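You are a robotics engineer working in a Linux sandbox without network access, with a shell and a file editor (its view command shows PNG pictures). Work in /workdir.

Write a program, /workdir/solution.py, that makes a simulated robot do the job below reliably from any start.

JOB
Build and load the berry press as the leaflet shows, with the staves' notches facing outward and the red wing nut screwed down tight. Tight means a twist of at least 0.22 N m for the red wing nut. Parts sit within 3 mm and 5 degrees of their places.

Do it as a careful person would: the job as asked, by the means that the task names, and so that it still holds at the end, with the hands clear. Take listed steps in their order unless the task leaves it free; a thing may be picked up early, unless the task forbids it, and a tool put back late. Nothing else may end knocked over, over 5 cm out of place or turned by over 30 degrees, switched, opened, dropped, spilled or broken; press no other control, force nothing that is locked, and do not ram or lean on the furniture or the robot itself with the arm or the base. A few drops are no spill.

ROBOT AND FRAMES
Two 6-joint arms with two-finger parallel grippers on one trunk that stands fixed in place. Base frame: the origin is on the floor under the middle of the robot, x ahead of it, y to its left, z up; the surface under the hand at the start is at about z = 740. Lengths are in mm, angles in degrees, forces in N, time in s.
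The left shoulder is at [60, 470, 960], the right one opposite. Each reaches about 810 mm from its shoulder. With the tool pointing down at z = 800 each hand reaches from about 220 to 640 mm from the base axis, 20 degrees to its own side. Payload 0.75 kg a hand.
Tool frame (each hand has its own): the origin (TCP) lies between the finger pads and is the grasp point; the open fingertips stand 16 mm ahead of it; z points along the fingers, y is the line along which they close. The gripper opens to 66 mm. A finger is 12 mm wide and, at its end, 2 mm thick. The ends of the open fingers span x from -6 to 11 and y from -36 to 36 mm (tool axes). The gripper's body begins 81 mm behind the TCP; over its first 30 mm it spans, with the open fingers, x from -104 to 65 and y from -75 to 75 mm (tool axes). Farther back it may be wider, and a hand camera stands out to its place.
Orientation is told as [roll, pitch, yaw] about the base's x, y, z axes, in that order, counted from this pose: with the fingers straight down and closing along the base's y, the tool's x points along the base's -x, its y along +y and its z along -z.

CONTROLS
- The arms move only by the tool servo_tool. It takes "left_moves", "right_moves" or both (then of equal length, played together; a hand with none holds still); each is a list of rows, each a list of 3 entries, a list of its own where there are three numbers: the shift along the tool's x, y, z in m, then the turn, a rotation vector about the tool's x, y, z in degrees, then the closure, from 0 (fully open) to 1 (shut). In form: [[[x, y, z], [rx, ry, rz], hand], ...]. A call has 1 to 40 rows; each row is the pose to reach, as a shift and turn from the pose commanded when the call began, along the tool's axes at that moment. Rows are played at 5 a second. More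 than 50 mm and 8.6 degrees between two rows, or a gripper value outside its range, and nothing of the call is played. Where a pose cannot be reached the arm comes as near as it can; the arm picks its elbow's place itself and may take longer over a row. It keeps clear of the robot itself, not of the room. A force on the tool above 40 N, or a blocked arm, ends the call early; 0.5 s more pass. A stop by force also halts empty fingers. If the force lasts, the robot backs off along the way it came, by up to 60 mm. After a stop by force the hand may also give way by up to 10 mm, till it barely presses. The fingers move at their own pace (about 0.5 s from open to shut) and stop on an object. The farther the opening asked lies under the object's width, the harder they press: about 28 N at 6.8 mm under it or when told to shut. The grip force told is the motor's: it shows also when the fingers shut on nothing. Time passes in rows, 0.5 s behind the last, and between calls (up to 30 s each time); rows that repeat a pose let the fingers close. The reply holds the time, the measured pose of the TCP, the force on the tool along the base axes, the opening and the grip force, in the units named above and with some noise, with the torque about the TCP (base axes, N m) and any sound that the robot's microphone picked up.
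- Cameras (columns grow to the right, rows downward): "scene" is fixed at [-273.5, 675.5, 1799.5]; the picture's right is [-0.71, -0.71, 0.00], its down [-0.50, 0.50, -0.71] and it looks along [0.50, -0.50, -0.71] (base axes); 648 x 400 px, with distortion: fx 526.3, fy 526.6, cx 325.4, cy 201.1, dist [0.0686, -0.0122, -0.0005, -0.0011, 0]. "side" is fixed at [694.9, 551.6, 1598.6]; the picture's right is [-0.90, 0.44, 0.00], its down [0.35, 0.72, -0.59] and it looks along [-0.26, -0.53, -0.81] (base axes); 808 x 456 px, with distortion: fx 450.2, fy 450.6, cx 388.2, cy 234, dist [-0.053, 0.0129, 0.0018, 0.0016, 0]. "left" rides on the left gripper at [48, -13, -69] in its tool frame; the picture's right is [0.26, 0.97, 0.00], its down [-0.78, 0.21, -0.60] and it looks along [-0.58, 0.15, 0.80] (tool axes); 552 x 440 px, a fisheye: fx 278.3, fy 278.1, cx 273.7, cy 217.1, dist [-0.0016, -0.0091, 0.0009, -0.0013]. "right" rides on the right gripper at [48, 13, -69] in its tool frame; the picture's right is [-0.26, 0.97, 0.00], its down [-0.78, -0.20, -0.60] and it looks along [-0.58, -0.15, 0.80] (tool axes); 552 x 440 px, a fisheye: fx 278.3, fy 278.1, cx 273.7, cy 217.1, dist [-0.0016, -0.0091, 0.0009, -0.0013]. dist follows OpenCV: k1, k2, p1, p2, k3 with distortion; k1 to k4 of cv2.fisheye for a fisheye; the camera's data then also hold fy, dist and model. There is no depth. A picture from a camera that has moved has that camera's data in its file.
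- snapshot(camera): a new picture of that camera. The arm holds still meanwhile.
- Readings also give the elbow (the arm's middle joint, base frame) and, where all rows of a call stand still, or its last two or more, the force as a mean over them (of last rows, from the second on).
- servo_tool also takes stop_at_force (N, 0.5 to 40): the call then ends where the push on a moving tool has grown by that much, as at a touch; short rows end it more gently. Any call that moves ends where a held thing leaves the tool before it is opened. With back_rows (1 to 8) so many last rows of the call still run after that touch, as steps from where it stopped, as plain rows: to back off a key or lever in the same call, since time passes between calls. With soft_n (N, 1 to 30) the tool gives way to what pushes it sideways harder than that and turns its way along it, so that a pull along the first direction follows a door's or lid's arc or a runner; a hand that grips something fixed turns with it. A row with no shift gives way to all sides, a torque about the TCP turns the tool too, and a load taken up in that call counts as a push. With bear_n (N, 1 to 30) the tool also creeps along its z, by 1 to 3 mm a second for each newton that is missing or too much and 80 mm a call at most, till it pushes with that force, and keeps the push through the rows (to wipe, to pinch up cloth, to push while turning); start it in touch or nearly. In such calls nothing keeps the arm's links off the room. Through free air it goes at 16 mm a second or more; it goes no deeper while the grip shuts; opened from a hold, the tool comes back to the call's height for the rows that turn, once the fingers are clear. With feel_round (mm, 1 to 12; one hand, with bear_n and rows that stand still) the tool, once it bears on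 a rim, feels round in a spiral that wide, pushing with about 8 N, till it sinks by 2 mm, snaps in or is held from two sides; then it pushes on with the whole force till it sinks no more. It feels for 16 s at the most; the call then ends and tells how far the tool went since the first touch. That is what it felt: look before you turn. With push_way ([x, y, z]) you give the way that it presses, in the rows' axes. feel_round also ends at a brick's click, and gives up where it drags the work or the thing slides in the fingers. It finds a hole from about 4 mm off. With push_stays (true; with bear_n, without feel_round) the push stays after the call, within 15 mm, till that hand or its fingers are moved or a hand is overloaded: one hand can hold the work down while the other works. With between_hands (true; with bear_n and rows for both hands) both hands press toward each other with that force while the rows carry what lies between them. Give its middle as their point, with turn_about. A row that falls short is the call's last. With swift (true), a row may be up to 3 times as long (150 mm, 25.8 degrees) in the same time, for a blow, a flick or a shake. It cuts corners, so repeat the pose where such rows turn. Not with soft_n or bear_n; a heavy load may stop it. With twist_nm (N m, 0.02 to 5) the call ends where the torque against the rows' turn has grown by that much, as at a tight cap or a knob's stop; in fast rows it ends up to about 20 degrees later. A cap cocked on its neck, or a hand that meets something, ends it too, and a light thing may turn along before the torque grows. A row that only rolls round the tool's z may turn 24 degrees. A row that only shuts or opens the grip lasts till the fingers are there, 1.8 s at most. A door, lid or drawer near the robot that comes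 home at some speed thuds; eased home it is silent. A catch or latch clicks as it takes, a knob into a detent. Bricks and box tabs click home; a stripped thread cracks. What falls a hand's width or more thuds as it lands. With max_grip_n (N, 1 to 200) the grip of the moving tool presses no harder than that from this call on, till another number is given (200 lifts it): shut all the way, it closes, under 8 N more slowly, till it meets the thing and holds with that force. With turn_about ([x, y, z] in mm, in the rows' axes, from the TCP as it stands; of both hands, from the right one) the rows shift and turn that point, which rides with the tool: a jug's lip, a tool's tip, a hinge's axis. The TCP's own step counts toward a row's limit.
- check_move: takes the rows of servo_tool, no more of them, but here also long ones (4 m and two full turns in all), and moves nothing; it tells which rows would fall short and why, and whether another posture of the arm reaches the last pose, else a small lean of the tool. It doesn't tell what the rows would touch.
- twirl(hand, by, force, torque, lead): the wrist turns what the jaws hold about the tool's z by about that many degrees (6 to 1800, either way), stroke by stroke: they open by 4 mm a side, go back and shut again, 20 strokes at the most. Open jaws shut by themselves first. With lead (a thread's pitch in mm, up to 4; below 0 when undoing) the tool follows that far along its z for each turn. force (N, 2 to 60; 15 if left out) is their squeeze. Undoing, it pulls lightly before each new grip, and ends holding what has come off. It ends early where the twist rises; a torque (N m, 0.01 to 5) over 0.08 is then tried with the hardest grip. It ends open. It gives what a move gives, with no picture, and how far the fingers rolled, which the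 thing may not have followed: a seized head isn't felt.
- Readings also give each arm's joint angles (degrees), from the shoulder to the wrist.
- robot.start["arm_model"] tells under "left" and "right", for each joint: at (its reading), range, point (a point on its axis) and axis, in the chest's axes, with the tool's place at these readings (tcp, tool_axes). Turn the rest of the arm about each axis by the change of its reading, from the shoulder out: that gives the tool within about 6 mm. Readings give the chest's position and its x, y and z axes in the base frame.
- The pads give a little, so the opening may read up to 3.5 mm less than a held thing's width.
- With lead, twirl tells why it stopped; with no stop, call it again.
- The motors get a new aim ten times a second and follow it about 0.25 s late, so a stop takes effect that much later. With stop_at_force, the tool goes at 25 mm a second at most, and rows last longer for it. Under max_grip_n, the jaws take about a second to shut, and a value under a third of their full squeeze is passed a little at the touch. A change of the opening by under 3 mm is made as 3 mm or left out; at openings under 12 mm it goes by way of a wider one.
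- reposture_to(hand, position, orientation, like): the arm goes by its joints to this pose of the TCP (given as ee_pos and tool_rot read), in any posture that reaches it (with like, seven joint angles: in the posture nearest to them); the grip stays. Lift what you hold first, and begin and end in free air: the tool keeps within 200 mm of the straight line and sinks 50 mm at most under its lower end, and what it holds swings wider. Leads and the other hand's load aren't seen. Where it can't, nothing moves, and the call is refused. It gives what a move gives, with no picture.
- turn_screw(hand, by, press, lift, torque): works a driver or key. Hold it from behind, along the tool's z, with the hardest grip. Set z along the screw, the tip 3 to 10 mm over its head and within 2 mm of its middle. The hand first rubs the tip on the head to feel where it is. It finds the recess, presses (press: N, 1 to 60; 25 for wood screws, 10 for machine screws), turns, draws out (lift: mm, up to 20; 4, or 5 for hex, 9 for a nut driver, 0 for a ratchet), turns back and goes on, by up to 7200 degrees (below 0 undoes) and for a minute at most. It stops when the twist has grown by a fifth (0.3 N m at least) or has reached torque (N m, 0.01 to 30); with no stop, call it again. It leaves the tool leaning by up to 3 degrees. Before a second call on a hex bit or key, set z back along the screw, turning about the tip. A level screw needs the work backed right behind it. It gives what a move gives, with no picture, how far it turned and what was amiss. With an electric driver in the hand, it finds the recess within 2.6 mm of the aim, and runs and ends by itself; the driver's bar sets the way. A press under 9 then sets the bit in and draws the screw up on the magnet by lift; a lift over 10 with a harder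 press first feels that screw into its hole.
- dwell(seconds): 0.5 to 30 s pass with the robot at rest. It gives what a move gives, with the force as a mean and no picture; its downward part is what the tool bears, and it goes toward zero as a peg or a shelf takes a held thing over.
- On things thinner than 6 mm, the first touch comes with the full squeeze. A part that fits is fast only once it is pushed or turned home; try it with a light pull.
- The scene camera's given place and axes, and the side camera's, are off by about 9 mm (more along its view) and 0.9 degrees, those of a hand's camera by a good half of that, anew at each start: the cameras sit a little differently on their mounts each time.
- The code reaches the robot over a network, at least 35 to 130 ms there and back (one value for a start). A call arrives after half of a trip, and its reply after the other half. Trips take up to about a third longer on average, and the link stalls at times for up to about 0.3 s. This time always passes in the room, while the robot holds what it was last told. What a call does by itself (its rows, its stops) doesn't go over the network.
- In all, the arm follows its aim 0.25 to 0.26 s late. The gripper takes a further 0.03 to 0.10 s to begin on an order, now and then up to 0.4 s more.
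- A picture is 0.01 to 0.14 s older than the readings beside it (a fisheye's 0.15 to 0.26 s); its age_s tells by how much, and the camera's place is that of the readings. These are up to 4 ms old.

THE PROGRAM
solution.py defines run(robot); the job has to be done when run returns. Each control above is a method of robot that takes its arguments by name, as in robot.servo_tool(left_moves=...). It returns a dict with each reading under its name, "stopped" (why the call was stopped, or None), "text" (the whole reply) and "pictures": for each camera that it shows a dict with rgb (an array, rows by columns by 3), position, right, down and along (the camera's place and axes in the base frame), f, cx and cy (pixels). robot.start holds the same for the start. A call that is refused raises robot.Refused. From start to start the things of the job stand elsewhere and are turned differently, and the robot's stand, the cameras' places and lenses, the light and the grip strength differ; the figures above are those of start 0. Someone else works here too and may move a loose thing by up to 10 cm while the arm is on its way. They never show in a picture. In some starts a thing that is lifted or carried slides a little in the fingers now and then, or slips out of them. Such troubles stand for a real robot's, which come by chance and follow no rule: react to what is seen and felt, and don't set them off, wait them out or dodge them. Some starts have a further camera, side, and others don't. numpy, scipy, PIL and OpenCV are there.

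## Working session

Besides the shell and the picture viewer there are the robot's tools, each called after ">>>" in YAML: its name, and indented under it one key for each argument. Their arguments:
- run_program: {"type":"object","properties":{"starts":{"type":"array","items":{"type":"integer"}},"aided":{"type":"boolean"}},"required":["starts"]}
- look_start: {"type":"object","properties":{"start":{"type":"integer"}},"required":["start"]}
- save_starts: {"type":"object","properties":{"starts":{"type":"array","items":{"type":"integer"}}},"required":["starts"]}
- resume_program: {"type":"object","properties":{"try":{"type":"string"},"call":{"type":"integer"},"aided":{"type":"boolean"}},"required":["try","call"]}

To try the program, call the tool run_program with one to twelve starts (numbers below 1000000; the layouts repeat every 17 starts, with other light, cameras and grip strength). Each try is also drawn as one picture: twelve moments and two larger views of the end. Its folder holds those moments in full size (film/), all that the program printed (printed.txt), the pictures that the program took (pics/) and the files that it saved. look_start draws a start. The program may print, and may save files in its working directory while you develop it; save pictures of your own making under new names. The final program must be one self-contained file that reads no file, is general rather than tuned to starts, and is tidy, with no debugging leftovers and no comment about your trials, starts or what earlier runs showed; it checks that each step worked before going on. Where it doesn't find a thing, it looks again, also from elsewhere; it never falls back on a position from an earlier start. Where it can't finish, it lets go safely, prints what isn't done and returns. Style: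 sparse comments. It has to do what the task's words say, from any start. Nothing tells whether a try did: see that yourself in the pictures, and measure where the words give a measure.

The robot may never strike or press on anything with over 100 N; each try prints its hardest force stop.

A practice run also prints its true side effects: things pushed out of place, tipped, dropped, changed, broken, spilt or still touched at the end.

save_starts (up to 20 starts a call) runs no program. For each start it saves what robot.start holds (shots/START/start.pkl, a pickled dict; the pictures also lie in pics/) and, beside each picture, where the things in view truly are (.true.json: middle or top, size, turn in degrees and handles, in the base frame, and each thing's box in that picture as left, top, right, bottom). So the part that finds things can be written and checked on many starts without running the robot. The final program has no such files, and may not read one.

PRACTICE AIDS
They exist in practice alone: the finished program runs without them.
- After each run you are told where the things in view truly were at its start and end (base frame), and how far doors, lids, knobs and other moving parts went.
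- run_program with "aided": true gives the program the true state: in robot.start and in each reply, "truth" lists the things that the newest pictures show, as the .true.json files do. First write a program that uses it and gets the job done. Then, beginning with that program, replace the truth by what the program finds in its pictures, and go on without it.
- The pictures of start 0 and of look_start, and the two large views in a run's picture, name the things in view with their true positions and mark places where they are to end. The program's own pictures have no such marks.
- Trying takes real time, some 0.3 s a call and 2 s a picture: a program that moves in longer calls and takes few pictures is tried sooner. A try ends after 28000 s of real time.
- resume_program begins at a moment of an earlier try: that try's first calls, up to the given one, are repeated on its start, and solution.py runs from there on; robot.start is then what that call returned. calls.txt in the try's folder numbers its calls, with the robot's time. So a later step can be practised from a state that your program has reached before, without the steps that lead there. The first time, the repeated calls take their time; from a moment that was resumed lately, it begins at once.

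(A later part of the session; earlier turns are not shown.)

View /workdir/tmp/a.png

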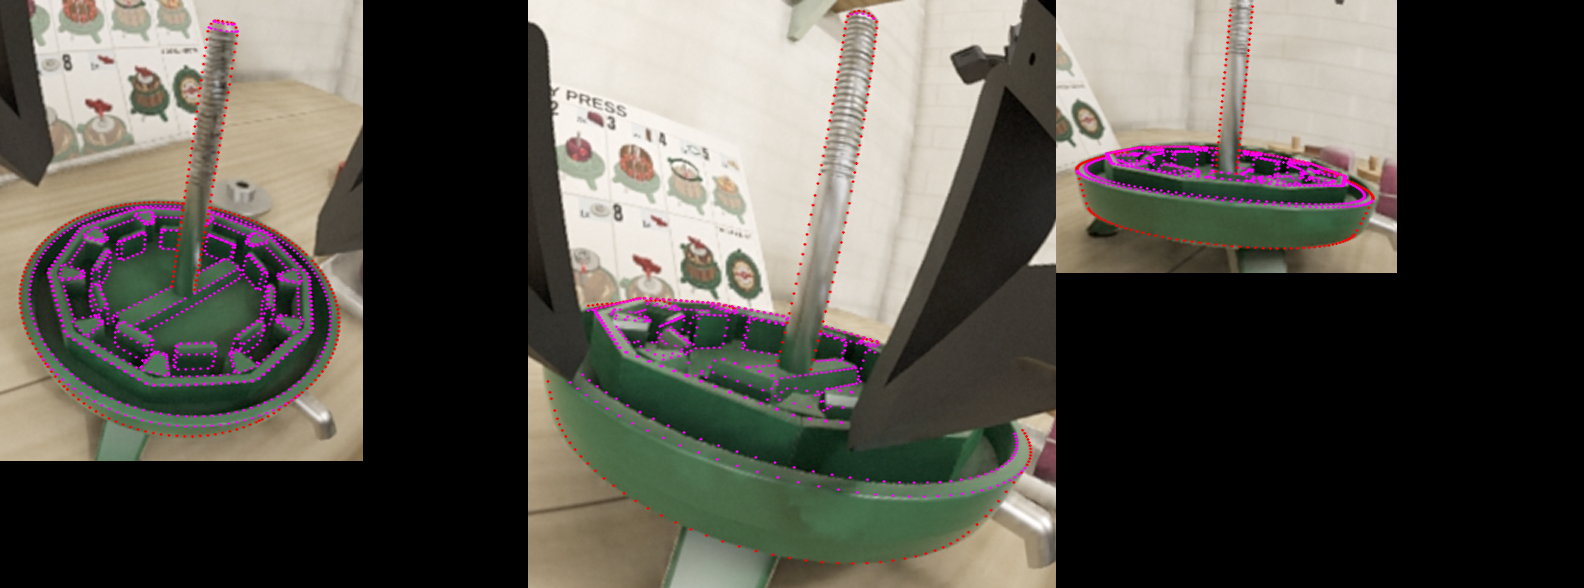

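```bash
cd /workdir; ls; ls src dev runs; wc -l src/* dev/*.py
```

```text
dev
pics
runs
shots
solution.py
src
start0
tmp
dev:
base.pkl
base1.py
cam.py
f1.py
f2.py
f3.py
lib0.py
mont.py
pick1.py
rect.py
shapefit.py
tools.py

runs:
002_start13
003_start0
004_start0
005_start0
006_start0
007_start0

src:
10_geom.py
20_shapes.py
30_view.py
32_colours.py
35_fit.py
  203 src/10_geom.py
   18 src/20_shapes.py
   48 src/30_view.py
   11 src/32_colours.py
  149 src/35_fit.py
   26 dev/base1.py
   25 dev/cam.py
   12 dev/f1.py
   22 dev/f2.py
   25 dev/f3.py
   43 dev/lib0.py
   15 dev/mont.py
   14 dev/pick1.py
   13 dev/rect.py
   61 dev/shapefit.py
   23 dev/tools.py
  708 total
```

```bash
cd /workdir; cat src/10_geom.py src/20_shapes.py src/30_view.py src/32_colours.py src/35_fit.py
```

```text
import numpy as np
import cv2
from scipy.spatial import ConvexHull
from scipy.spatial.transform import Rotation

TABLE = 740.0
EX, EY, EZ = np.eye(3)


# ---------------------------------------------------------------- geometry

def unit(v):
    v = np.asarray(v, float)
    return v / (np.linalg.norm(v, axis=-1, keepdims=True) + 1e-12)


def norm(v):
    return float(np.linalg.norm(v))


def wrap(a, period=360.0):
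    return (a + period / 2) % period - period / 2


def heading(v):
    return float(np.degrees(np.arctan2(v[1], v[0])))


def polar(angle, r=1.0, z=0.0):
    return np.array([r * np.cos(np.radians(angle)), r * np.sin(np.radians(angle)), z])


def pose(x=0.0, y=0.0, z=0.0, yaw=0.0):
    T = turn(EZ * yaw)
    T[:3, 3] = x, y, z
    return T


def turn(rotvec):
    T = np.eye(4)
    T[:3, :3] = Rotation.from_rotvec(rotvec, degrees=True).as_matrix()
    return T


def motion(d):
    """Pose from a shift (mm) and a rotation vector (degrees)."""
    T = turn(d[3:])
    T[:3, 3] = d[:3]
    return T


def offset(T):
    return np.r_[T[:3, 3], Rotation.from_matrix(T[:3, :3]).as_rotvec(degrees=True)]


def inv(T):
    M = np.eye(4)
    M[:3, :3] = T[:3, :3].T
    M[:3, 3] = -T[:3, :3].T @ T[:3, 3]
    return M


def apply(T, P):
    return np.asarray(P, float) @ T[:3, :3].T + T[:3, 3]


def shifted(T, d):
    M = T.copy()
    M[:3, 3] += d
    return M


def yaw_of(T):
    return heading(T[:3, 0])


def lean_of(T):
    return float(np.degrees(np.arccos(np.clip(T[2, 2], -1, 1))))


def gap(A, B):
    """Distance and angle between two poses."""
    d = offset(inv(A) @ B)
    return norm(d[:3]), norm(d[3:])


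# ---------------------------------------------------------------- shapes

class Shape:
    """Convex pieces and turned profiles, with points along their edges."""

    def __init__(self, colour=None):
        self.colour, self.cover = colour, self
        self.edges = np.zeros((0, 14))
        self.hulls, self.cones, self.corners = [], [], []

    def add_edges(self, P, T, Na, Nb, crease, weight):
        n = len(P)
        cols = [np.broadcast_to(c, (n, 3)) for c in (P, T, Na, Nb)]
        self.edges = np.vstack([self.edges, np.c_[(*cols, np.full(n, crease), np.full(n, weight))]])

    def hull(self, points, step=4.0, weight=1.0, sharp=20.0, keep=None):
        points = np.asarray(points, float)
        h = ConvexHull(points)
        self.hulls.append(h.equations[np.unique(h.equations.round(4), axis=0, return_index=True)[1]])
        self.corners.append(points[h.vertices])
        for i, tri in enumerate(h.simplices if weight else []):
            for k, j in enumerate(h.neighbors[i]):
                na, nb = h.equations[i, :3], h.equations[j, :3]
                if j < i or na @ nb > 0.9999:
                    continue
                a, b = points[np.delete(tri, k)]
                n = int(norm(b - a) / step + 0.7)
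                if n and (keep is None or keep(a, b)):
                    P = a + np.outer((np.arange(n) + 0.5) / n, b - a)
                    self.add_edges(P, unit(b - a), na, nb, na @ nb < np.cos(np.radians(sharp)), weight)
        return self

    def box(self, x, y, z, at=np.eye(4), **options):
        return self.hull(apply(at, [(a, b, c) for a in x for b in y for c in z]), **options)

    def prism(self, section, x, at=np.eye(4), **options):
        """A section in y and z, drawn out along x."""
        return self.hull(apply(at, [(a, b, c) for a in x for b, c in section]), **options)

    def lathe(self, profile, centre=(0.0, 0.0), step=4.0, weight=1.0, sharp=20.0, hide=()):
        """A closed profile of (r, z), counterclockwise, turned about an upright axis."""
        prof = np.asarray(profile, float)
        side = unit(np.roll(prof, -1, 0) - prof)
        normals = np.c_[side[:, 1], -side[:, 0]]
        for i, (r, z) in enumerate(prof):
            nxt = prof[(i + 1) % len(prof)]
            if max(r, nxt[0]) > 0:
                self.cones.append([*centre, r, z, *nxt, *normals[i], step, weight])
            if r > 0:
                n = int(2 * np.pi * r / step) + 6
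                a = (np.arange(n) + 0.37 * i) * 2 * np.pi / n
                out = np.c_[np.cos(a), np.sin(a), 0 * a]
                P = out * r + [*centre, z]
                na, nb = (out * m[0] + EZ * m[1] for m in (normals[i - 1], normals[i]))
                self.corners.append(P[::max(1, n // 16)])
                if weight and i not in hide:
                    crease = normals[i - 1] @ normals[i] < np.cos(np.radians(sharp))
                    self.add_edges(P, np.cross(EZ, out), na, nb, crease, weight)
        return self

    def outline(self, eye):
        """Edge points that face the eye: place, direction, outward normal (0 at creases), weight."""
        E = self.edges
        to_eye = unit(eye - E[:, :3])
        fa, fb = (E[:, 6:9] * to_eye).sum(1), (E[:, 9:12] * to_eye).sum(1)
        rim = fa * fb < 0
        ok = rim | ((E[:, 12] > 0) & (np.minimum(fa, fb) > 0))
        rows = [np.c_[E[:, :6], unit(E[:, 6:9] + E[:, 9:12]) * rim[:, None], E[:, 13]][ok]]
        for cx, cy, r0, z0, r1, z1, a, b, step, weight in self.cones:
            e = eye - [cx, cy, 0]
            c = (r0 - b * (e[2] - z0) / a) / np.hypot(e[0], e[1] + 1e-9) if a > 0.3 and weight else 2
            n = int(np.hypot(r1 - r0, z1 - z0) / step + 0.5)
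            for s in (-1, 1) if abs(c) < 1 and n else ():
                out = polar(heading(e) + s * np.degrees(np.arccos(c)))
                p0, p1 = out * r0 + [cx, cy, z0], out * r1 + [cx, cy, z1]
                P = p0 + np.outer((np.arange(n) + 0.5) / n, p1 - p0)
                rows.append(np.c_[P, np.tile(np.r_[unit(p1 - p0), out * a + EZ * b, weight], (n, 1))])
        return np.vstack(rows)

    def hides(self, eye, P, slack=0.5):
        """Which of the points lie behind this shape as seen from the eye."""
        hidden = np.zeros(len(P), bool)
        D = P - eye
        length = np.linalg.norm(D, axis=1)
        D = D / length[:, None]
        mid, size = self.ball()
        along = D @ (mid - eye)
        near = np.flatnonzero((norm(mid - eye) ** 2 - along ** 2 < size ** 2) & (length > along - size))
        D, end, hit = D[near], length[near] - slack, hidden[near]
        with np.errstate(divide='ignore', invalid='ignore'):
            for planes in self.hulls if len(near) else ():
                rate = D @ planes[:, :3].T
                t = -(planes[:, :3] @ eye + planes[:, 3] + 0.05) / rate
                enter, leave = np.where(rate < 0, t, 0).max(1), np.where(rate >= 0, t, 1e9).min(1)
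                hit |= enter < np.minimum(leave, end)
            for cx, cy, r0, z0, r1, z1, a, b, _, _ in self.cones if len(near) else ():
                e = eye - [cx, cy, 0]
                if abs(a) < 1e-6:
                    roots = [(z0 - e[2]) / D[:, 2]]
                else:
                    k, m = r0 - b * (e[2] - z0) / a, -b * D[:, 2] / a
                    A, B = (D[:, :2] ** 2).sum(1) - m * m, D[:, :2] @ e[:2] - k * m
                    root = np.sqrt(B * B - A * (e[:2] @ e[:2] - k * k) - 1e-3)
                    roots = [(-B - root) / A, (-B + root) / A]
                for t in roots:
                    X = e + D * t[:, None]
                    s = (np.hypot(X[:, 0], X[:, 1]) - r0) / (r1 - r0) if abs(a) < 1e-6 else (X[:, 2] - z0) / (z1 - z0)
                    hit |= (t > 0) & (t < end - slack) & (s >= 0) & (s <= 1)
        hidden[near] = hit
        return hidden

    def ball(self):
        if not hasattr(self, 'points'):
            self.points = np.vstack(self.corners)
            self.middle = (self.points.min(0) + self.points.max(0)) / 2
            self.size = np.linalg.norm(self.points - self.middle, axis=1).max() + 2
        return self.middle, self.size


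def finger_shape(side):
    def points(rows):
        return [(x, side * y, z) for x, y, z in rows]
    blade = [(11, 0, 16), (1.7, 0, 16), (11, 2, 16), (1.7, 2, 16), (25.5, 4.6, -42), (25.5, 16, -42), (-21, 5.5, -54), (-21, 20, -54)]
    shape = Shape('dark').hull(points(blade), step=1.5, sharp=120, keep=lambda a, b: max(a[2], b[2]) > 0)
    shape.cover = Shape().hull(points([(x + np.sign(x - 5), y + (1 if y in (2, 16, 20) else -1), z + 1) for x, y, z in blade]), weight=0)
    knuckle = [(26, -41), (29.5, -46), (31, -54), (28, -61), (22, -80), (-22, -80), (-22, -52)]
    shape.cover.hull(points([(x, y, z) for x, z in knuckle for y in (3.5, min(28, -0.44 * z))]), weight=0)
    return shape


FINGERS = {side: finger_shape(side) for side in (-1, 1)}


def fingers(width, **options):
    return [Body(FINGERS[side], pose(y=side * width / 2), **options) for side in (-1, 1)]


# ---------------------------------------------------------------- pictures

class Lens:
    def __init__(self, pic):
        self.f = np.array([pic['f'], pic.get('fy', pic['f'])])
        self.c = np.array([pic['cx'], pic['cy']])
        self.k = np.asarray(pic.get('dist', np.zeros(5)), float)
        self.fisheye = pic.get('model') == 'fisheye'
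        self.size = np.array(pic['rgb'].shape[1::-1])

    def project(self, Q):
        k = self.k
        r = np.hypot(Q[..., 0], Q[..., 1]) + 1e-9
        if self.fisheye:
            a = np.minimum(np.arctan2(r, Q[..., 2]), 1.5)
            m = a * (1 + a ** 2 * (k[0] + a ** 2 * (k[1] + a ** 2 * (k[2] + a ** 2 * k[3]))))
        else:
            a = np.minimum(r / np.maximum(Q[..., 2], 1e-3), 1.5)
            m = a * (1 + a ** 2 * (k[0] + a ** 2 * k[1]))
        return Q[..., :2] * (m / r)[..., None] * self.f + self.c

    def rays(self, uv):
        K = np.array([[self.f[0], 0, self.c[0]], [0, self.f[1], self.c[1]], [0, 0, 1]])
        undistort = cv2.fisheye.undistortPoints if self.fisheye else cv2.undistortPoints
        xy = undistort(np.asarray(uv, float).reshape(-1, 1, 2), K, self.k).reshape(-1, 2)
        return unit(np.c_[xy, np.ones(len(xy))])

    def inside(self, uv, margin=3):
        ok = (uv > margin).all(-1) & (uv < self.size - 1 - margin).all(-1)
        return ok & (np.linalg.norm((uv - self.c) / self.f, axis=-1) < 1.0) if self.fisheye else ok


def camera_pose(pic):
    T = np.eye(4)
    T[:3, :3] = Rotation.from_matrix(np.array([pic['right'], pic['down'], pic['along']]).T).as_matrix()
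    T[:3, 3] = pic['position']
    return T


def sample(image, uv):
    uv = np.asarray(uv, np.float32)
    flat = uv.reshape(-1, 2)
    rows = -(-len(flat) // 1024)
    grid = np.resize(flat, (max(rows, 1), 1024, 2)) if len(flat) else np.zeros((1, 1024, 2), np.float32)
    out = cv2.remap(image, grid, None, cv2.INTER_LINEAR, borderMode=cv2.BORDER_REPLICATE)
    return out.reshape(-1, *image.shape[2:])[:len(flat)].reshape(*uv.shape[:-1], *image.shape[2:])


def above(x, level, soft):
    return np.clip((x - level) / (2 * soft) + 0.5, 0, 1)


COLOURS = {
    'green': lambda light, red, blue: above(-red, 0.1, 0.08),
    'dark': lambda light, red, blue: above(-light, -4.3, 0.25),
    'steel': lambda light, red, blue: 0.5 + 0 * light,
}


class View:
    """A picture, with its camera's mount on the tool and the tool's estimated pose."""

    def __init__(self, pic, tool, mount, white=np.zeros(3), own=()):
        self.lens, self.rgb = Lens(pic), pic['rgb']
        self.tool, self.mount, self.own = tool, mount, list(own)
        logs = np.log(cv2.GaussianBlur(pic['rgb'].astype(np.float32), (0, 0), 0.6) + 10) - np.float32(white)
        r, g, b = np.moveaxis(logs, 2, 0)
        self.tones = np.dstack([(r + g + b) / 3, r - g, b - g])
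        self.masks = {}

    @property
    def camera(self):
        return self.tool @ self.mount

    def project(self, P):
        return self.lens.project(apply(inv(self.camera), P))

    def on_level(self, uv, z):
        D = self.lens.rays(uv) @ self.camera[:3, :3].T
        eye = self.camera[:3, 3]
        return eye + D * ((z - eye[2]) / np.minimum(D[:, 2], -1e-3))[:, None]

    def mask(self, colour):
        if colour not in self.masks:
            self.masks[colour] = COLOURS[colour](*np.moveaxis(self.tones, 2, 0)).astype(np.float32)
        return self.masks[colour]


class Body:
    """Shapes whose common pose a fit may change by about sigma, along and about the axes of a pivot."""

    def __init__(self, parts, T, sigma=0.0, held=False, pivot=None, seen=1.0):
        self.parts = [(parts, np.eye(4))] if isinstance(parts, Shape) else parts
        self.held, self.seen, self.prior = held, seen, T
        self.pivot = pivot if pivot is not None else np.eye(4) if held else pose(*T[:3, 3], yaw_of(T))
        self.sigma = np.maximum(np.broadcast_to(sigma, 6), 1e-3)
        self.d = np.zeros(6)
        self.score, self.count, self.spread = 0.0, 0, self.sigma

    @property
    def T(self):
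        return self.pivot @ motion(self.d) @ inv(self.pivot) @ self.prior

    def placed(self, view):
        return view.tool @ self.T if self.held else self.T


def solids(view, bodies):
    return [(shape, body.placed(view) @ at, body.seen) for body in bodies + view.own for shape, at in body.parts]


def covered(eye, P, things):
    hidden = np.zeros(len(P), bool)
    for shape, T, seen in things:
        M = inv(T)
        hidden[~hidden] = (shape if seen else shape.cover).hides(apply(M, eye), apply(M, P[~hidden]))
    return hidden


class Trace:
    """The edge points of one shape that a view shows, and the steps in the picture near them."""

    def __init__(self, view, shape, T, things):
        eye = view.camera[:3, 3]
        E = shape.outline(apply(inv(T), eye))
        E[:, :9] = np.c_[apply(T, E[:, :3]), E[:, 3:6] @ T[:3, :3].T, E[:, 6:9] @ T[:3, :3].T]
        E = E[view.lens.inside(view.project(E[:, :3]))]
        E = E[~covered(eye, E[:, :3], things)]
        self.colour, self.P, self.uv = shape.colour, E[:, :3], view.project(E[:, :3])
        along = view.project(self.P + 0.1 * E[:, 3:6]) - self.uv
        self.normal = unit(along) @ [[0, 1], [-1, 0]]
        self.normal[((view.project(self.P + 0.1 * E[:, 6:9]) - self.uv) * self.normal).sum(1) < 0] *= -1
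        self.weight = E[:, 9] * np.minimum(1, np.linalg.norm(along, axis=1) / 0.07)
        self.rim = np.abs(E[:, 6:9]).sum(1) > 0
        if self.rim.any():
            beyond = eye + 1500 * view.lens.rays((self.uv + 2.5 * self.normal)[self.rim]) @ view.camera[:3, :3].T
            self.rim[self.rim] = ~covered(eye, beyond, [t for t in things if t[0].colour == shape.colour])

    def search(self, view, reach):
        s = np.arange(-reach - 4, reach + 5.0)
        line = self.uv[:, None] + s[:, None] * self.normal[:, None]
        side = (self.normal @ [[0, 1], [-1, 0]])[:, None] * 1.2
        tones = sum(sample(view.tones, line + k * side) for k in (-1, 0, 1)) / 3
        step = np.linalg.norm((tones[:, 2:] - tones[:, :-2]) * [1.0, 1.5, 1.5], axis=2)
        a, b, c = step[:, 2:-4], step[:, 3:-3], step[:, 4:-2]
        self.place = s[4:-4] + np.clip(0.5 * (a - c) / np.minimum(a - 2 * b + c, -1e-6), -0.5, 0.5)
        self.strength = np.where((b >= a) & (b > c) & (b > 0.025), b ** 2 / (b ** 2 + 0.07 ** 2), 0)
        m = sample(view.mask(self.colour), line)
        inner, outer = (m[:, 1:-7] + m[:, 2:-6]) / 2, (m[:, 6:-2] + m[:, 7:-1]) / 2
        self.strength *= np.where(self.rim[:, None], (0.02 + inner) * (1 - 0.9 * outer), 0.4 * (0.05 + inner * outer))
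        self.strength *= view.lens.inside(line[:, 4:-4], 2)

    def pull(self, view, X, width):
        """How far off the nearby steps lie, how well they match, and how that changes with each point."""
        now = view.project(X)
        miss = self.place - ((now - self.uv) * self.normal).sum(1)[:, None]
        like = self.strength * np.exp(-0.5 * (miss / width) ** 2)
        total = like.sum(1)
        grad = np.stack([((view.project(X + 0.1 * e) - now) * self.normal).sum(1) for e in np.eye(3)], 1) / 0.1
        return (like * miss).sum(1) / (total + 1e-9), total, grad


def fit(view, bodies, tool_sigma=0.0, reach=10, finest=0.8):
    """Moves the bodies and the view's tool pose till the bodies' edges lie on the picture's."""
    hand = Body([], view.tool, tool_sigma, pivot=pose(*view.tool[:3, 3]))
    watched = [b for b in bodies if b.seen]
    free = [hand] + [b for b in watched if b.sigma.max() > 0.01]
    stiffness = np.concatenate([b.sigma ** -2.0 for b in free])
    width = reach / 2
    while True:
        things, traces = solids(view, bodies), []
        for b in watched:
            for shape, at in b.parts:
                trace = Trace(view, shape, b.placed(view) @ at, things)
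                trace.search(view, int(2.5 * width) + 1)
                traces.append((b, trace, apply(inv(b.placed(view)), trace.P)))
        for w in np.maximum(width * np.array([1, 1, 0.8, 0.65, 0.55]), finest):
            H, g = np.diag(stiffness), -stiffness * np.concatenate([b.d for b in free])
            for b in watched:
                b.count = b.matched = 1e-9
            for b, trace, P in traces:
                X = apply(b.placed(view), P)
                miss, total, grad = trace.pull(view, X, w)
                weight = trace.weight * np.where(trace.rim, 1, min(1, (1.5 / w) ** 2))
                trust = weight * total / (total + 0.08)
                b.count, b.matched = b.count + weight.sum(), b.matched + trust.sum()
                trust *= b.seen * np.minimum(1, 0.25 + total) / (4 * min(w, 2.5) ** 2)
                J = np.zeros((len(X), len(g)))
                for i, f in enumerate(free):
                    if f is b or (f is hand and not b.held):
                        G = view.tool @ f.pivot if f.held else f.pivot
                        arm = np.radians(np.cross(X - apply(G, f.d[:3]), grad))
                        J[:, 6 * i:6 * i + 6] = np.c_[grad @ G[:3, :3], arm @ G[:3, :3]] * (1 if f is b else -1)
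                H += J.T @ (J * trust[:, None])
                g += J.T @ (trust * miss)
            for b, step in zip(free, np.linalg.solve(H, g).reshape(-1, 6)):
                b.d = b.d + step
            view.tool = hand.T
        if width <= finest:
            break
        width = max(width * 0.5, finest)
    for b in watched:
        b.score = b.matched / (b.count + 1)
    for b, spread in zip(free, np.sqrt(np.diag(np.linalg.inv(H))).reshape(-1, 6)):
        b.spread = spread
    view.spread = hand.spread
```

```bash
cd /workdir; cat dev/tools.py dev/shapefit.py dev/base1.py dev/lib0.py dev/mont.py
```

```text
import sys,os,json,pickle,glob,numpy as np,cv2
np.set_printoptions(precision=2,suppress=True,linewidth=170)
def source(upto='99'):
    return ''.join(open(f).read() for f in sorted(glob.glob('/workdir/src/*.py')) if os.path.basename(f)[:2]<=upto)
def use(g,upto='99'):
    for f in sorted(glob.glob('/workdir/src/*.py')):
        if os.path.basename(f)[:2]<=upto: exec(compile(open(f).read(),f,'exec'),g)
def load(path):
    d=json.load(open(path[:-4]+'.json')); d['rgb']=cv2.imread(path)[:,:,::-1].copy()
    for k in('position','right','down','along','dist'): d[k]=np.array(d[k],float)
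    return d
def draw(rgb,groups,s=2,gamma=.7,crop=None,flip=True,label=''):
    a=cv2.resize((255*(rgb[:,:,::-1]/255.)**gamma).astype(np.uint8),None,fx=s,fy=s,interpolation=cv2.INTER_CUBIC)
    for uv,col in groups:
        for u in uv: cv2.circle(a,tuple((((u+.5)*s-.5)*16).astype(int).tolist()),int(16*max(.8,s*.35)),col,-1,cv2.LINE_AA,4)
    if crop is not None: a=a[int(crop[1]*s):int(crop[3]*s),int(crop[0]*s):int(crop[2]*s)]
    a=a[::-1,::-1].copy() if flip else a.copy()
    cv2.putText(a,label,(4,14),0,0.5,(0,255,255),1); return a
def grid(L,cols,out='/workdir/tmp/a.png'):
    h=max(a.shape[0] for a in L);w=max(a.shape[1] for a in L)
    L=[np.pad(a,((0,h-a.shape[0]),(0,w-a.shape[1]),(0,0))) for a in L]
    while len(L)%cols: L.append(L[0]*0)
    cv2.imwrite(out,np.vstack([np.hstack(L[i:i+cols]) for i in range(0,len(L),cols)]))
"""fit shape parameters + one pose per picture to edges"""
from tools import *
use(globals(),'39')
from scipy.spatial import cKDTree
import inspect
def defaults(f): return {k:v.default for k,v in inspect.signature(f).parameters.items()}
def asparts(S): return [(S,np.eye(4))] if isinstance(S,Shape) else S
def shapefit(build,par,views,bodies_of,fixed=(),iters=4,sig=1.5,w=1.0,pose_sigma=(5,5,5,3,3,3),reach=4):
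    names=[k for k in par if k not in fixed]; par=dict(par); p0=dict(par)
    for it in range(iters):
        S=asparts(build(**par)); H=np.eye(len(names))/sig**2; g=np.array([(p0[n]-par[n])/sig**2 for n in names])
        alts=[asparts(build(**{**par,n:par[n]+.01})) for n in names]; sc=[]
        for v,Ts in zip(views,bodies_of):
            Bs=[Body(S,T) for T in Ts]
            fit(v,Bs,pose_sigma,reach=reach); things=solids(v,Bs)
            Js,rs,ws=[],[],[]
            for b in Bs:
              for ip,(sh,at) in enumerate(S):
                T=b.T@at; eye=apply(inv(T),v.camera[:3,3]); E=sh.outline(eye)
                t=Trace(v,sh,T,things)
                if len(t.P)<3: continue
                t.search(v,4); r,tot,grad=t.pull(v,t.P,w); tr=t.weight*tot/(tot+.08)*np.minimum(1,.25+tot)/4
                P=apply(inv(T),t.P); Tn=E[cKDTree(E[:,:3]).query(P)[1],3:6]
                cols=[]
                for A in alts:
                    E2=A[ip][0].outline(eye); d,i=cKDTree(E2[:,:3]).query(P)
                    D=E2[i,:3]-P; D-=Tn*(D*Tn).sum(1)[:,None]; D[np.linalg.norm(D,axis=1)>.05]=0
                    cols.append(((D@T[:3,:3].T)*grad).sum(1)/.01)
                Js.append(np.c_[np.array(cols).T,grad,np.radians(np.cross(t.P-v.tool[:3,3],grad))]); rs.append(r); ws.append(tr)
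            J,r,tr=np.vstack(Js),np.concatenate(rs),np.concatenate(ws); k=len(names)
            A=J.T@(J*tr[:,None]); A[k:,k:]+=np.diag(np.maximum(np.broadcast_to(pose_sigma,6),1e-3)**-2.); y=J.T@(tr*r)
            K=A[:k,k:]@np.linalg.inv(A[k:,k:]); H+=A[:k,:k]-K@A[k:,:k]; g+=y[:k]-K@y[k:]; sc.append(np.mean([b.score for b in Bs]))
        d=np.linalg.solve(H,g)
        for n,x in zip(names,d): par[n]+=x
    sd=np.sqrt(np.diag(np.linalg.inv(H)))
    print('scores',np.round(sc,2)); print(', '.join(f'{n}={par[n]:.1f}({s:.1f})' for n,s in zip(names,sd)))
    return par
def traces(v,bodies):
    th=solids(v,bodies); return [Trace(v,s,b.placed(v)@at,th) for b in bodies if b.seen for s,at in b.parts]
def overlay(v,bodies,**kw):
    G=[]
    for t in traces(v,bodies): G+=[(t.uv[t.rim],(0,0,255)),(t.uv[~t.rim],(255,0,255))]
    return draw(v.rgb,G,**kw)
def rawview(f):
    pic=load(f); return View(pic,camera_pose(pic),np.eye(4))
def autocrop(v,bodies,m=15):
    uv=np.vstack([t.uv for t in traces(v,bodies)]); lo=np.maximum(uv.min(0)-m,0).astype(int); hi=(uv.max(0)+m).astype(int); return (*lo,*hi)
def toolpose(r,side):
    T=np.eye(4); T[:3,:3]=Rotation.from_euler('xyz',r[side+'_tool_rot'],degrees=True).as_matrix()@np.diag([-1,1,-1]); T[:3,3]=r[side+'_ee_pos']; return T
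NOM={'left':motion(np.array([47.7,-12.55,-69.1,-31.169,-23.951,72.437])),'right':motion(np.array([47.4,12.55,-69.85,-25.687,-33.353,100.797]))}
def mount_of(files,side):
    pics=[load(f) for f in files]; pic=dict(pics[0],rgb=np.max([p['rgb'] for p in pics],0))
    v=View(pic,np.eye(4),NOM[side]); B=fingers(65.9); fit(v,B,(3,3,3,.4,.4,.4),reach=30); print(side,offset(v.tool),[b.score for b in B])
    return v.camera
_M={}
def view0(f,w=65.9):
    side='left' if 'left' in f else 'right'
    if side not in _M: _M[side]=mount_of(sorted(glob.glob(f'../runs/006_start0/pics/*{side}.png'))[::3],side)
    pic=load(f); return View(pic,camera_pose(pic)@inv(NOM[side]),_M[side],own=fingers(w,held=True,seen=0))
def delta(T,T0):
    P=pose(*T0[:3,3]); return offset(inv(P)@T@inv(T0)@P)
from shapefit import *
def build(R=97,Rb=94,Rm=96.5,zm=44,Ri=91.6,zt=62,zb=38,zf=50,A=76.5,Ai=70.3,zd=70,zc=65,Li=51.3,Lo=55.3,zl=65.7,zlc=61.5,lw=10,rw=9.2,rwt=6.3,rl=45.8,zr=56,rs=7,rt=6.5,zth=130,zs=216,dw=15.4,dwt=16.5,di=58,dit=61.5,zw=70.5,zwc=67,do=72.3):
    s=Shape('green')
    s.lathe([(0,zb),(Rb,zb),(Rm,zm),(R,zt),(Ri,zt),(Ri,zf),(0,zf)],hide=(5,),sharp=40)
    p=Shape('steel').lathe([(0,zr),(rs,zr),(rs,zth),(rt,zth+1),(rt,zs-3),(rt-2,zs),(0,zs)],hide=(1,2,3))
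    t=np.tan(np.radians(18))
    for k in range(10):
        at=pose(yaw=18+36*k)
        s.hull(apply(at,[(r,sg*r*t,z) for sg in(-1,1) for r,z in((A,zf),(A,zd),(A-.5,zd),(Ai,zc),(Ai,zf))]),keep=lambda a,b:min(a[2],b[2])>zf+1 and abs(a[2]-b[2])<.1)
        s.hull(apply(at,[(r,sg*lw,z) for sg in(-1,1) for r,z in((Li,zf),(Li,zl),(Li+.5,zl),(Lo,zlc),(Lo,zf))]))
        half=[(r,y,z) for r,y,z in ((di,dw,zf),(di,dw,zwc),(do,dw,zf),(do,dw,zwc),(dit,dwt,zw),(do,dwt,zw))]
        P=apply(pose(yaw=-18),half); P=np.vstack([P,P*[1,-1,1]])
        s.hull(apply(pose(yaw=36*k),P),keep=lambda a,b:min(a[2],b[2])>zf+1)
    s.prism([(-rw,zf),(rw,zf),(rwt,zr),(-rwt,zr)],(-rl,rl))
    return [(s,np.eye(4)),(p,np.eye(4))]
if __name__=='__main__':
    fs=[f'../runs/007_start0/pics/{n:03d}_left.png' for n in (8,14,18,29,3,6,12,20,26)]+[f'../runs/006_start0/pics/{n:03d}_left.png' for n in (3,6,17,20)]+[f'../runs/006_start0/pics/{n:03d}_right.png' for n in (0,48)]
    B=pose(381.5,19,740,-84); S=build(); V=[]; T0=[]
    for f in fs:
        v=view0(f); T0.append(v.tool); b=Body(S,B); fit(v,[b],(6,6,6,3,3,3),reach=30); V.append(v)
    par=defaults(build)
    par=shapefit(build,par,V,[[B]]*len(V),fixed=('R','zs','zm','zth'),iters=6,w=2,sig=4,reach=8)
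    par=shapefit(build,par,V,[[B]]*len(V),fixed=('R','zs','zm','zth'),iters=6,w=.9,sig=3)
    for f,v,t in zip(fs,V,T0): print(f[-22:],delta(v.tool,t),offset(inv(t)@v.tool))
    S=build(**par); b=Body(S,B); pickle.dump((par,[v.tool for v in V],fs),open('base.pkl','wb'))
    grid([overlay(v,[b],s=1.5,crop=autocrop(v,[b])) for v in (V[0],V[11],V[3])],3)
import numpy as np, cv2, time, os, pickle
from scipy.spatial.transform import Rotation as Rot
DOWN=np.diag([-1.,1.,-1.])
def R_of(rpy): return Rot.from_euler('xyz',rpy,degrees=True).as_matrix()@DOWN
def rpy_of(R): return Rot.from_matrix(R@DOWN.T).as_euler('xyz',degrees=True)
LOG=[]
def save_log(): pickle.dump(LOG,open('log.pkl','wb'))
KNOWN=('clock','left_','right_','chest','left joints allow','right joints allow')
class Arm:
    def __init__(s,robot,side):
        s.r=robot; s.side=side; s.last=robot.start; s.g=0.
        s.p=s.pos(); s.R=s.rot()
    def pos(s): return np.array(s.last[s.side+'_ee_pos'],float)
    def rot(s): return R_of(s.last[s.side+'_tool_rot'])
    def path(s,poses,quiet=False,**kw):
        rows=[[(s.R.T@(p-s.p)/1000).tolist(),Rot.from_matrix(s.R.T@R).as_rotvec(degrees=True).tolist(),s.g] for p,R in poses]
        L=s.last=s.r.servo_tool(**{s.side+'_moves':rows},**kw); s.p,s.R=poses[-1]
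        odd=[l for l in L['text'].split('\n') if not l.startswith(KNOWN)]
        LOG.append(dict(side=s.side,p=s.p,R=s.R,poses=poses,g=s.g,L={k:v for k,v in L.items() if k!='pictures'}))
        if not quiet or odd: print(s.side,'cmd',s.p.round(1),rpy_of(s.R).round(1),'err',(s.pos()-s.p).round(1),Rot.from_matrix(s.rot()@s.R.T).as_rotvec(degrees=True).round(1),'F',L[s.side+'_force'],'w',L[s.side+'_gripper_width'],odd)
        if L['stopped'] or any('as far as' in l or 'short' in l for l in odd): s.p=s.pos(); s.R=s.rot()
        return L
    def go(s,p=None,rpy=None,g=None,step=30,hold=1,**kw):
        p=s.p if p is None else np.array(p,float); R=s.R if rpy is None else (R_of(rpy) if np.ndim(rpy)==1 else rpy)
        if g is not None: s.g=g
        d=p-s.p; rv=Rot.from_matrix(s.R.T@R).as_rotvec(degrees=True)
        n=int(max(1,np.ceil(np.linalg.norm(d)/step),np.ceil(np.linalg.norm(rv)/8)))
        return s.path([(s.p+d*k/n,s.R@Rot.from_rotvec(rv*k/n,degrees=True).as_matrix()) for k in list(range(1,n+1))+[n]*hold],**kw)
    def snap(s,cam=None):
        r=s.r.snapshot(camera=cam or s.side); LOG.append(dict(snap=cam or s.side,pic=r['pictures'][cam or s.side],L={k:v for k,v in s.last.items() if k!='pictures'})); return r
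def Rx(a): return Rot.from_euler('x',a,degrees=True).as_matrix()
def Ry(a): return Rot.from_euler('y',a,degrees=True).as_matrix()
def Rz(a): return Rot.from_euler('z',a,degrees=True).as_matrix()
SH={'left':np.array([60,470,960.]),'right':np.array([60,-470,960.])}
def fk(side,q):
    s=-1 if side=='left' else 1
    R=Rz(s*q[0])@Ry(q[1]); p=SH[side]+R@[59.55,0,300]
    R=R@Ry(q[3]); p=p+R@[0,0,300]
    R=R@Rz(s*q[4])@Ry(q[5])@Rz(s*q[6]); return p+R@[0,0,199.8],R
def reach(side,p,R): return np.linalg.norm(np.array(p)-R[:,2]*199.8-SH[side])
def frame(z,xhint):
    z=np.array(z,float);z/=np.linalg.norm(z);x=np.array(xhint,float);x=x-z*(x@z);x/=np.linalg.norm(x)
    return np.c_[x,np.cross(z,x),z]
import sys,cv2,numpy as np,os
# mont.py out cols scale files...
out,cols,sc=sys.argv[1],int(sys.argv[2]),float(sys.argv[3])
L=[]
for f in sys.argv[4:]:
    a=cv2.imread(f)
    if os.environ.get('FLIP'): a=a[::-1,::-1].copy()
    if os.environ.get('CROP'):
        x0,y0,x1,y1=map(int,os.environ['CROP'].split(',')); a=a[y0:y1,x0:x1].copy()
    a=cv2.resize(a,None,fx=sc,fy=sc,interpolation=cv2.INTER_CUBIC if sc>1 else cv2.INTER_AREA)
    cv2.putText(a,os.path.basename(f)[:-4],(4,14),0,0.5,(0,255,255),1); L.append(a)
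h=max(a.shape[0] for a in L);w=max(a.shape[1] for a in L)
L=[np.pad(a,((0,h-a.shape[0]),(0,w-a.shape[1]),(0,0))) for a in L]
while len(L)%cols: L.append(L[0]*0)
cv2.imwrite(out,np.vstack([np.hstack(L[i:i+cols]) for i in range(0,len(L),cols)]))
```

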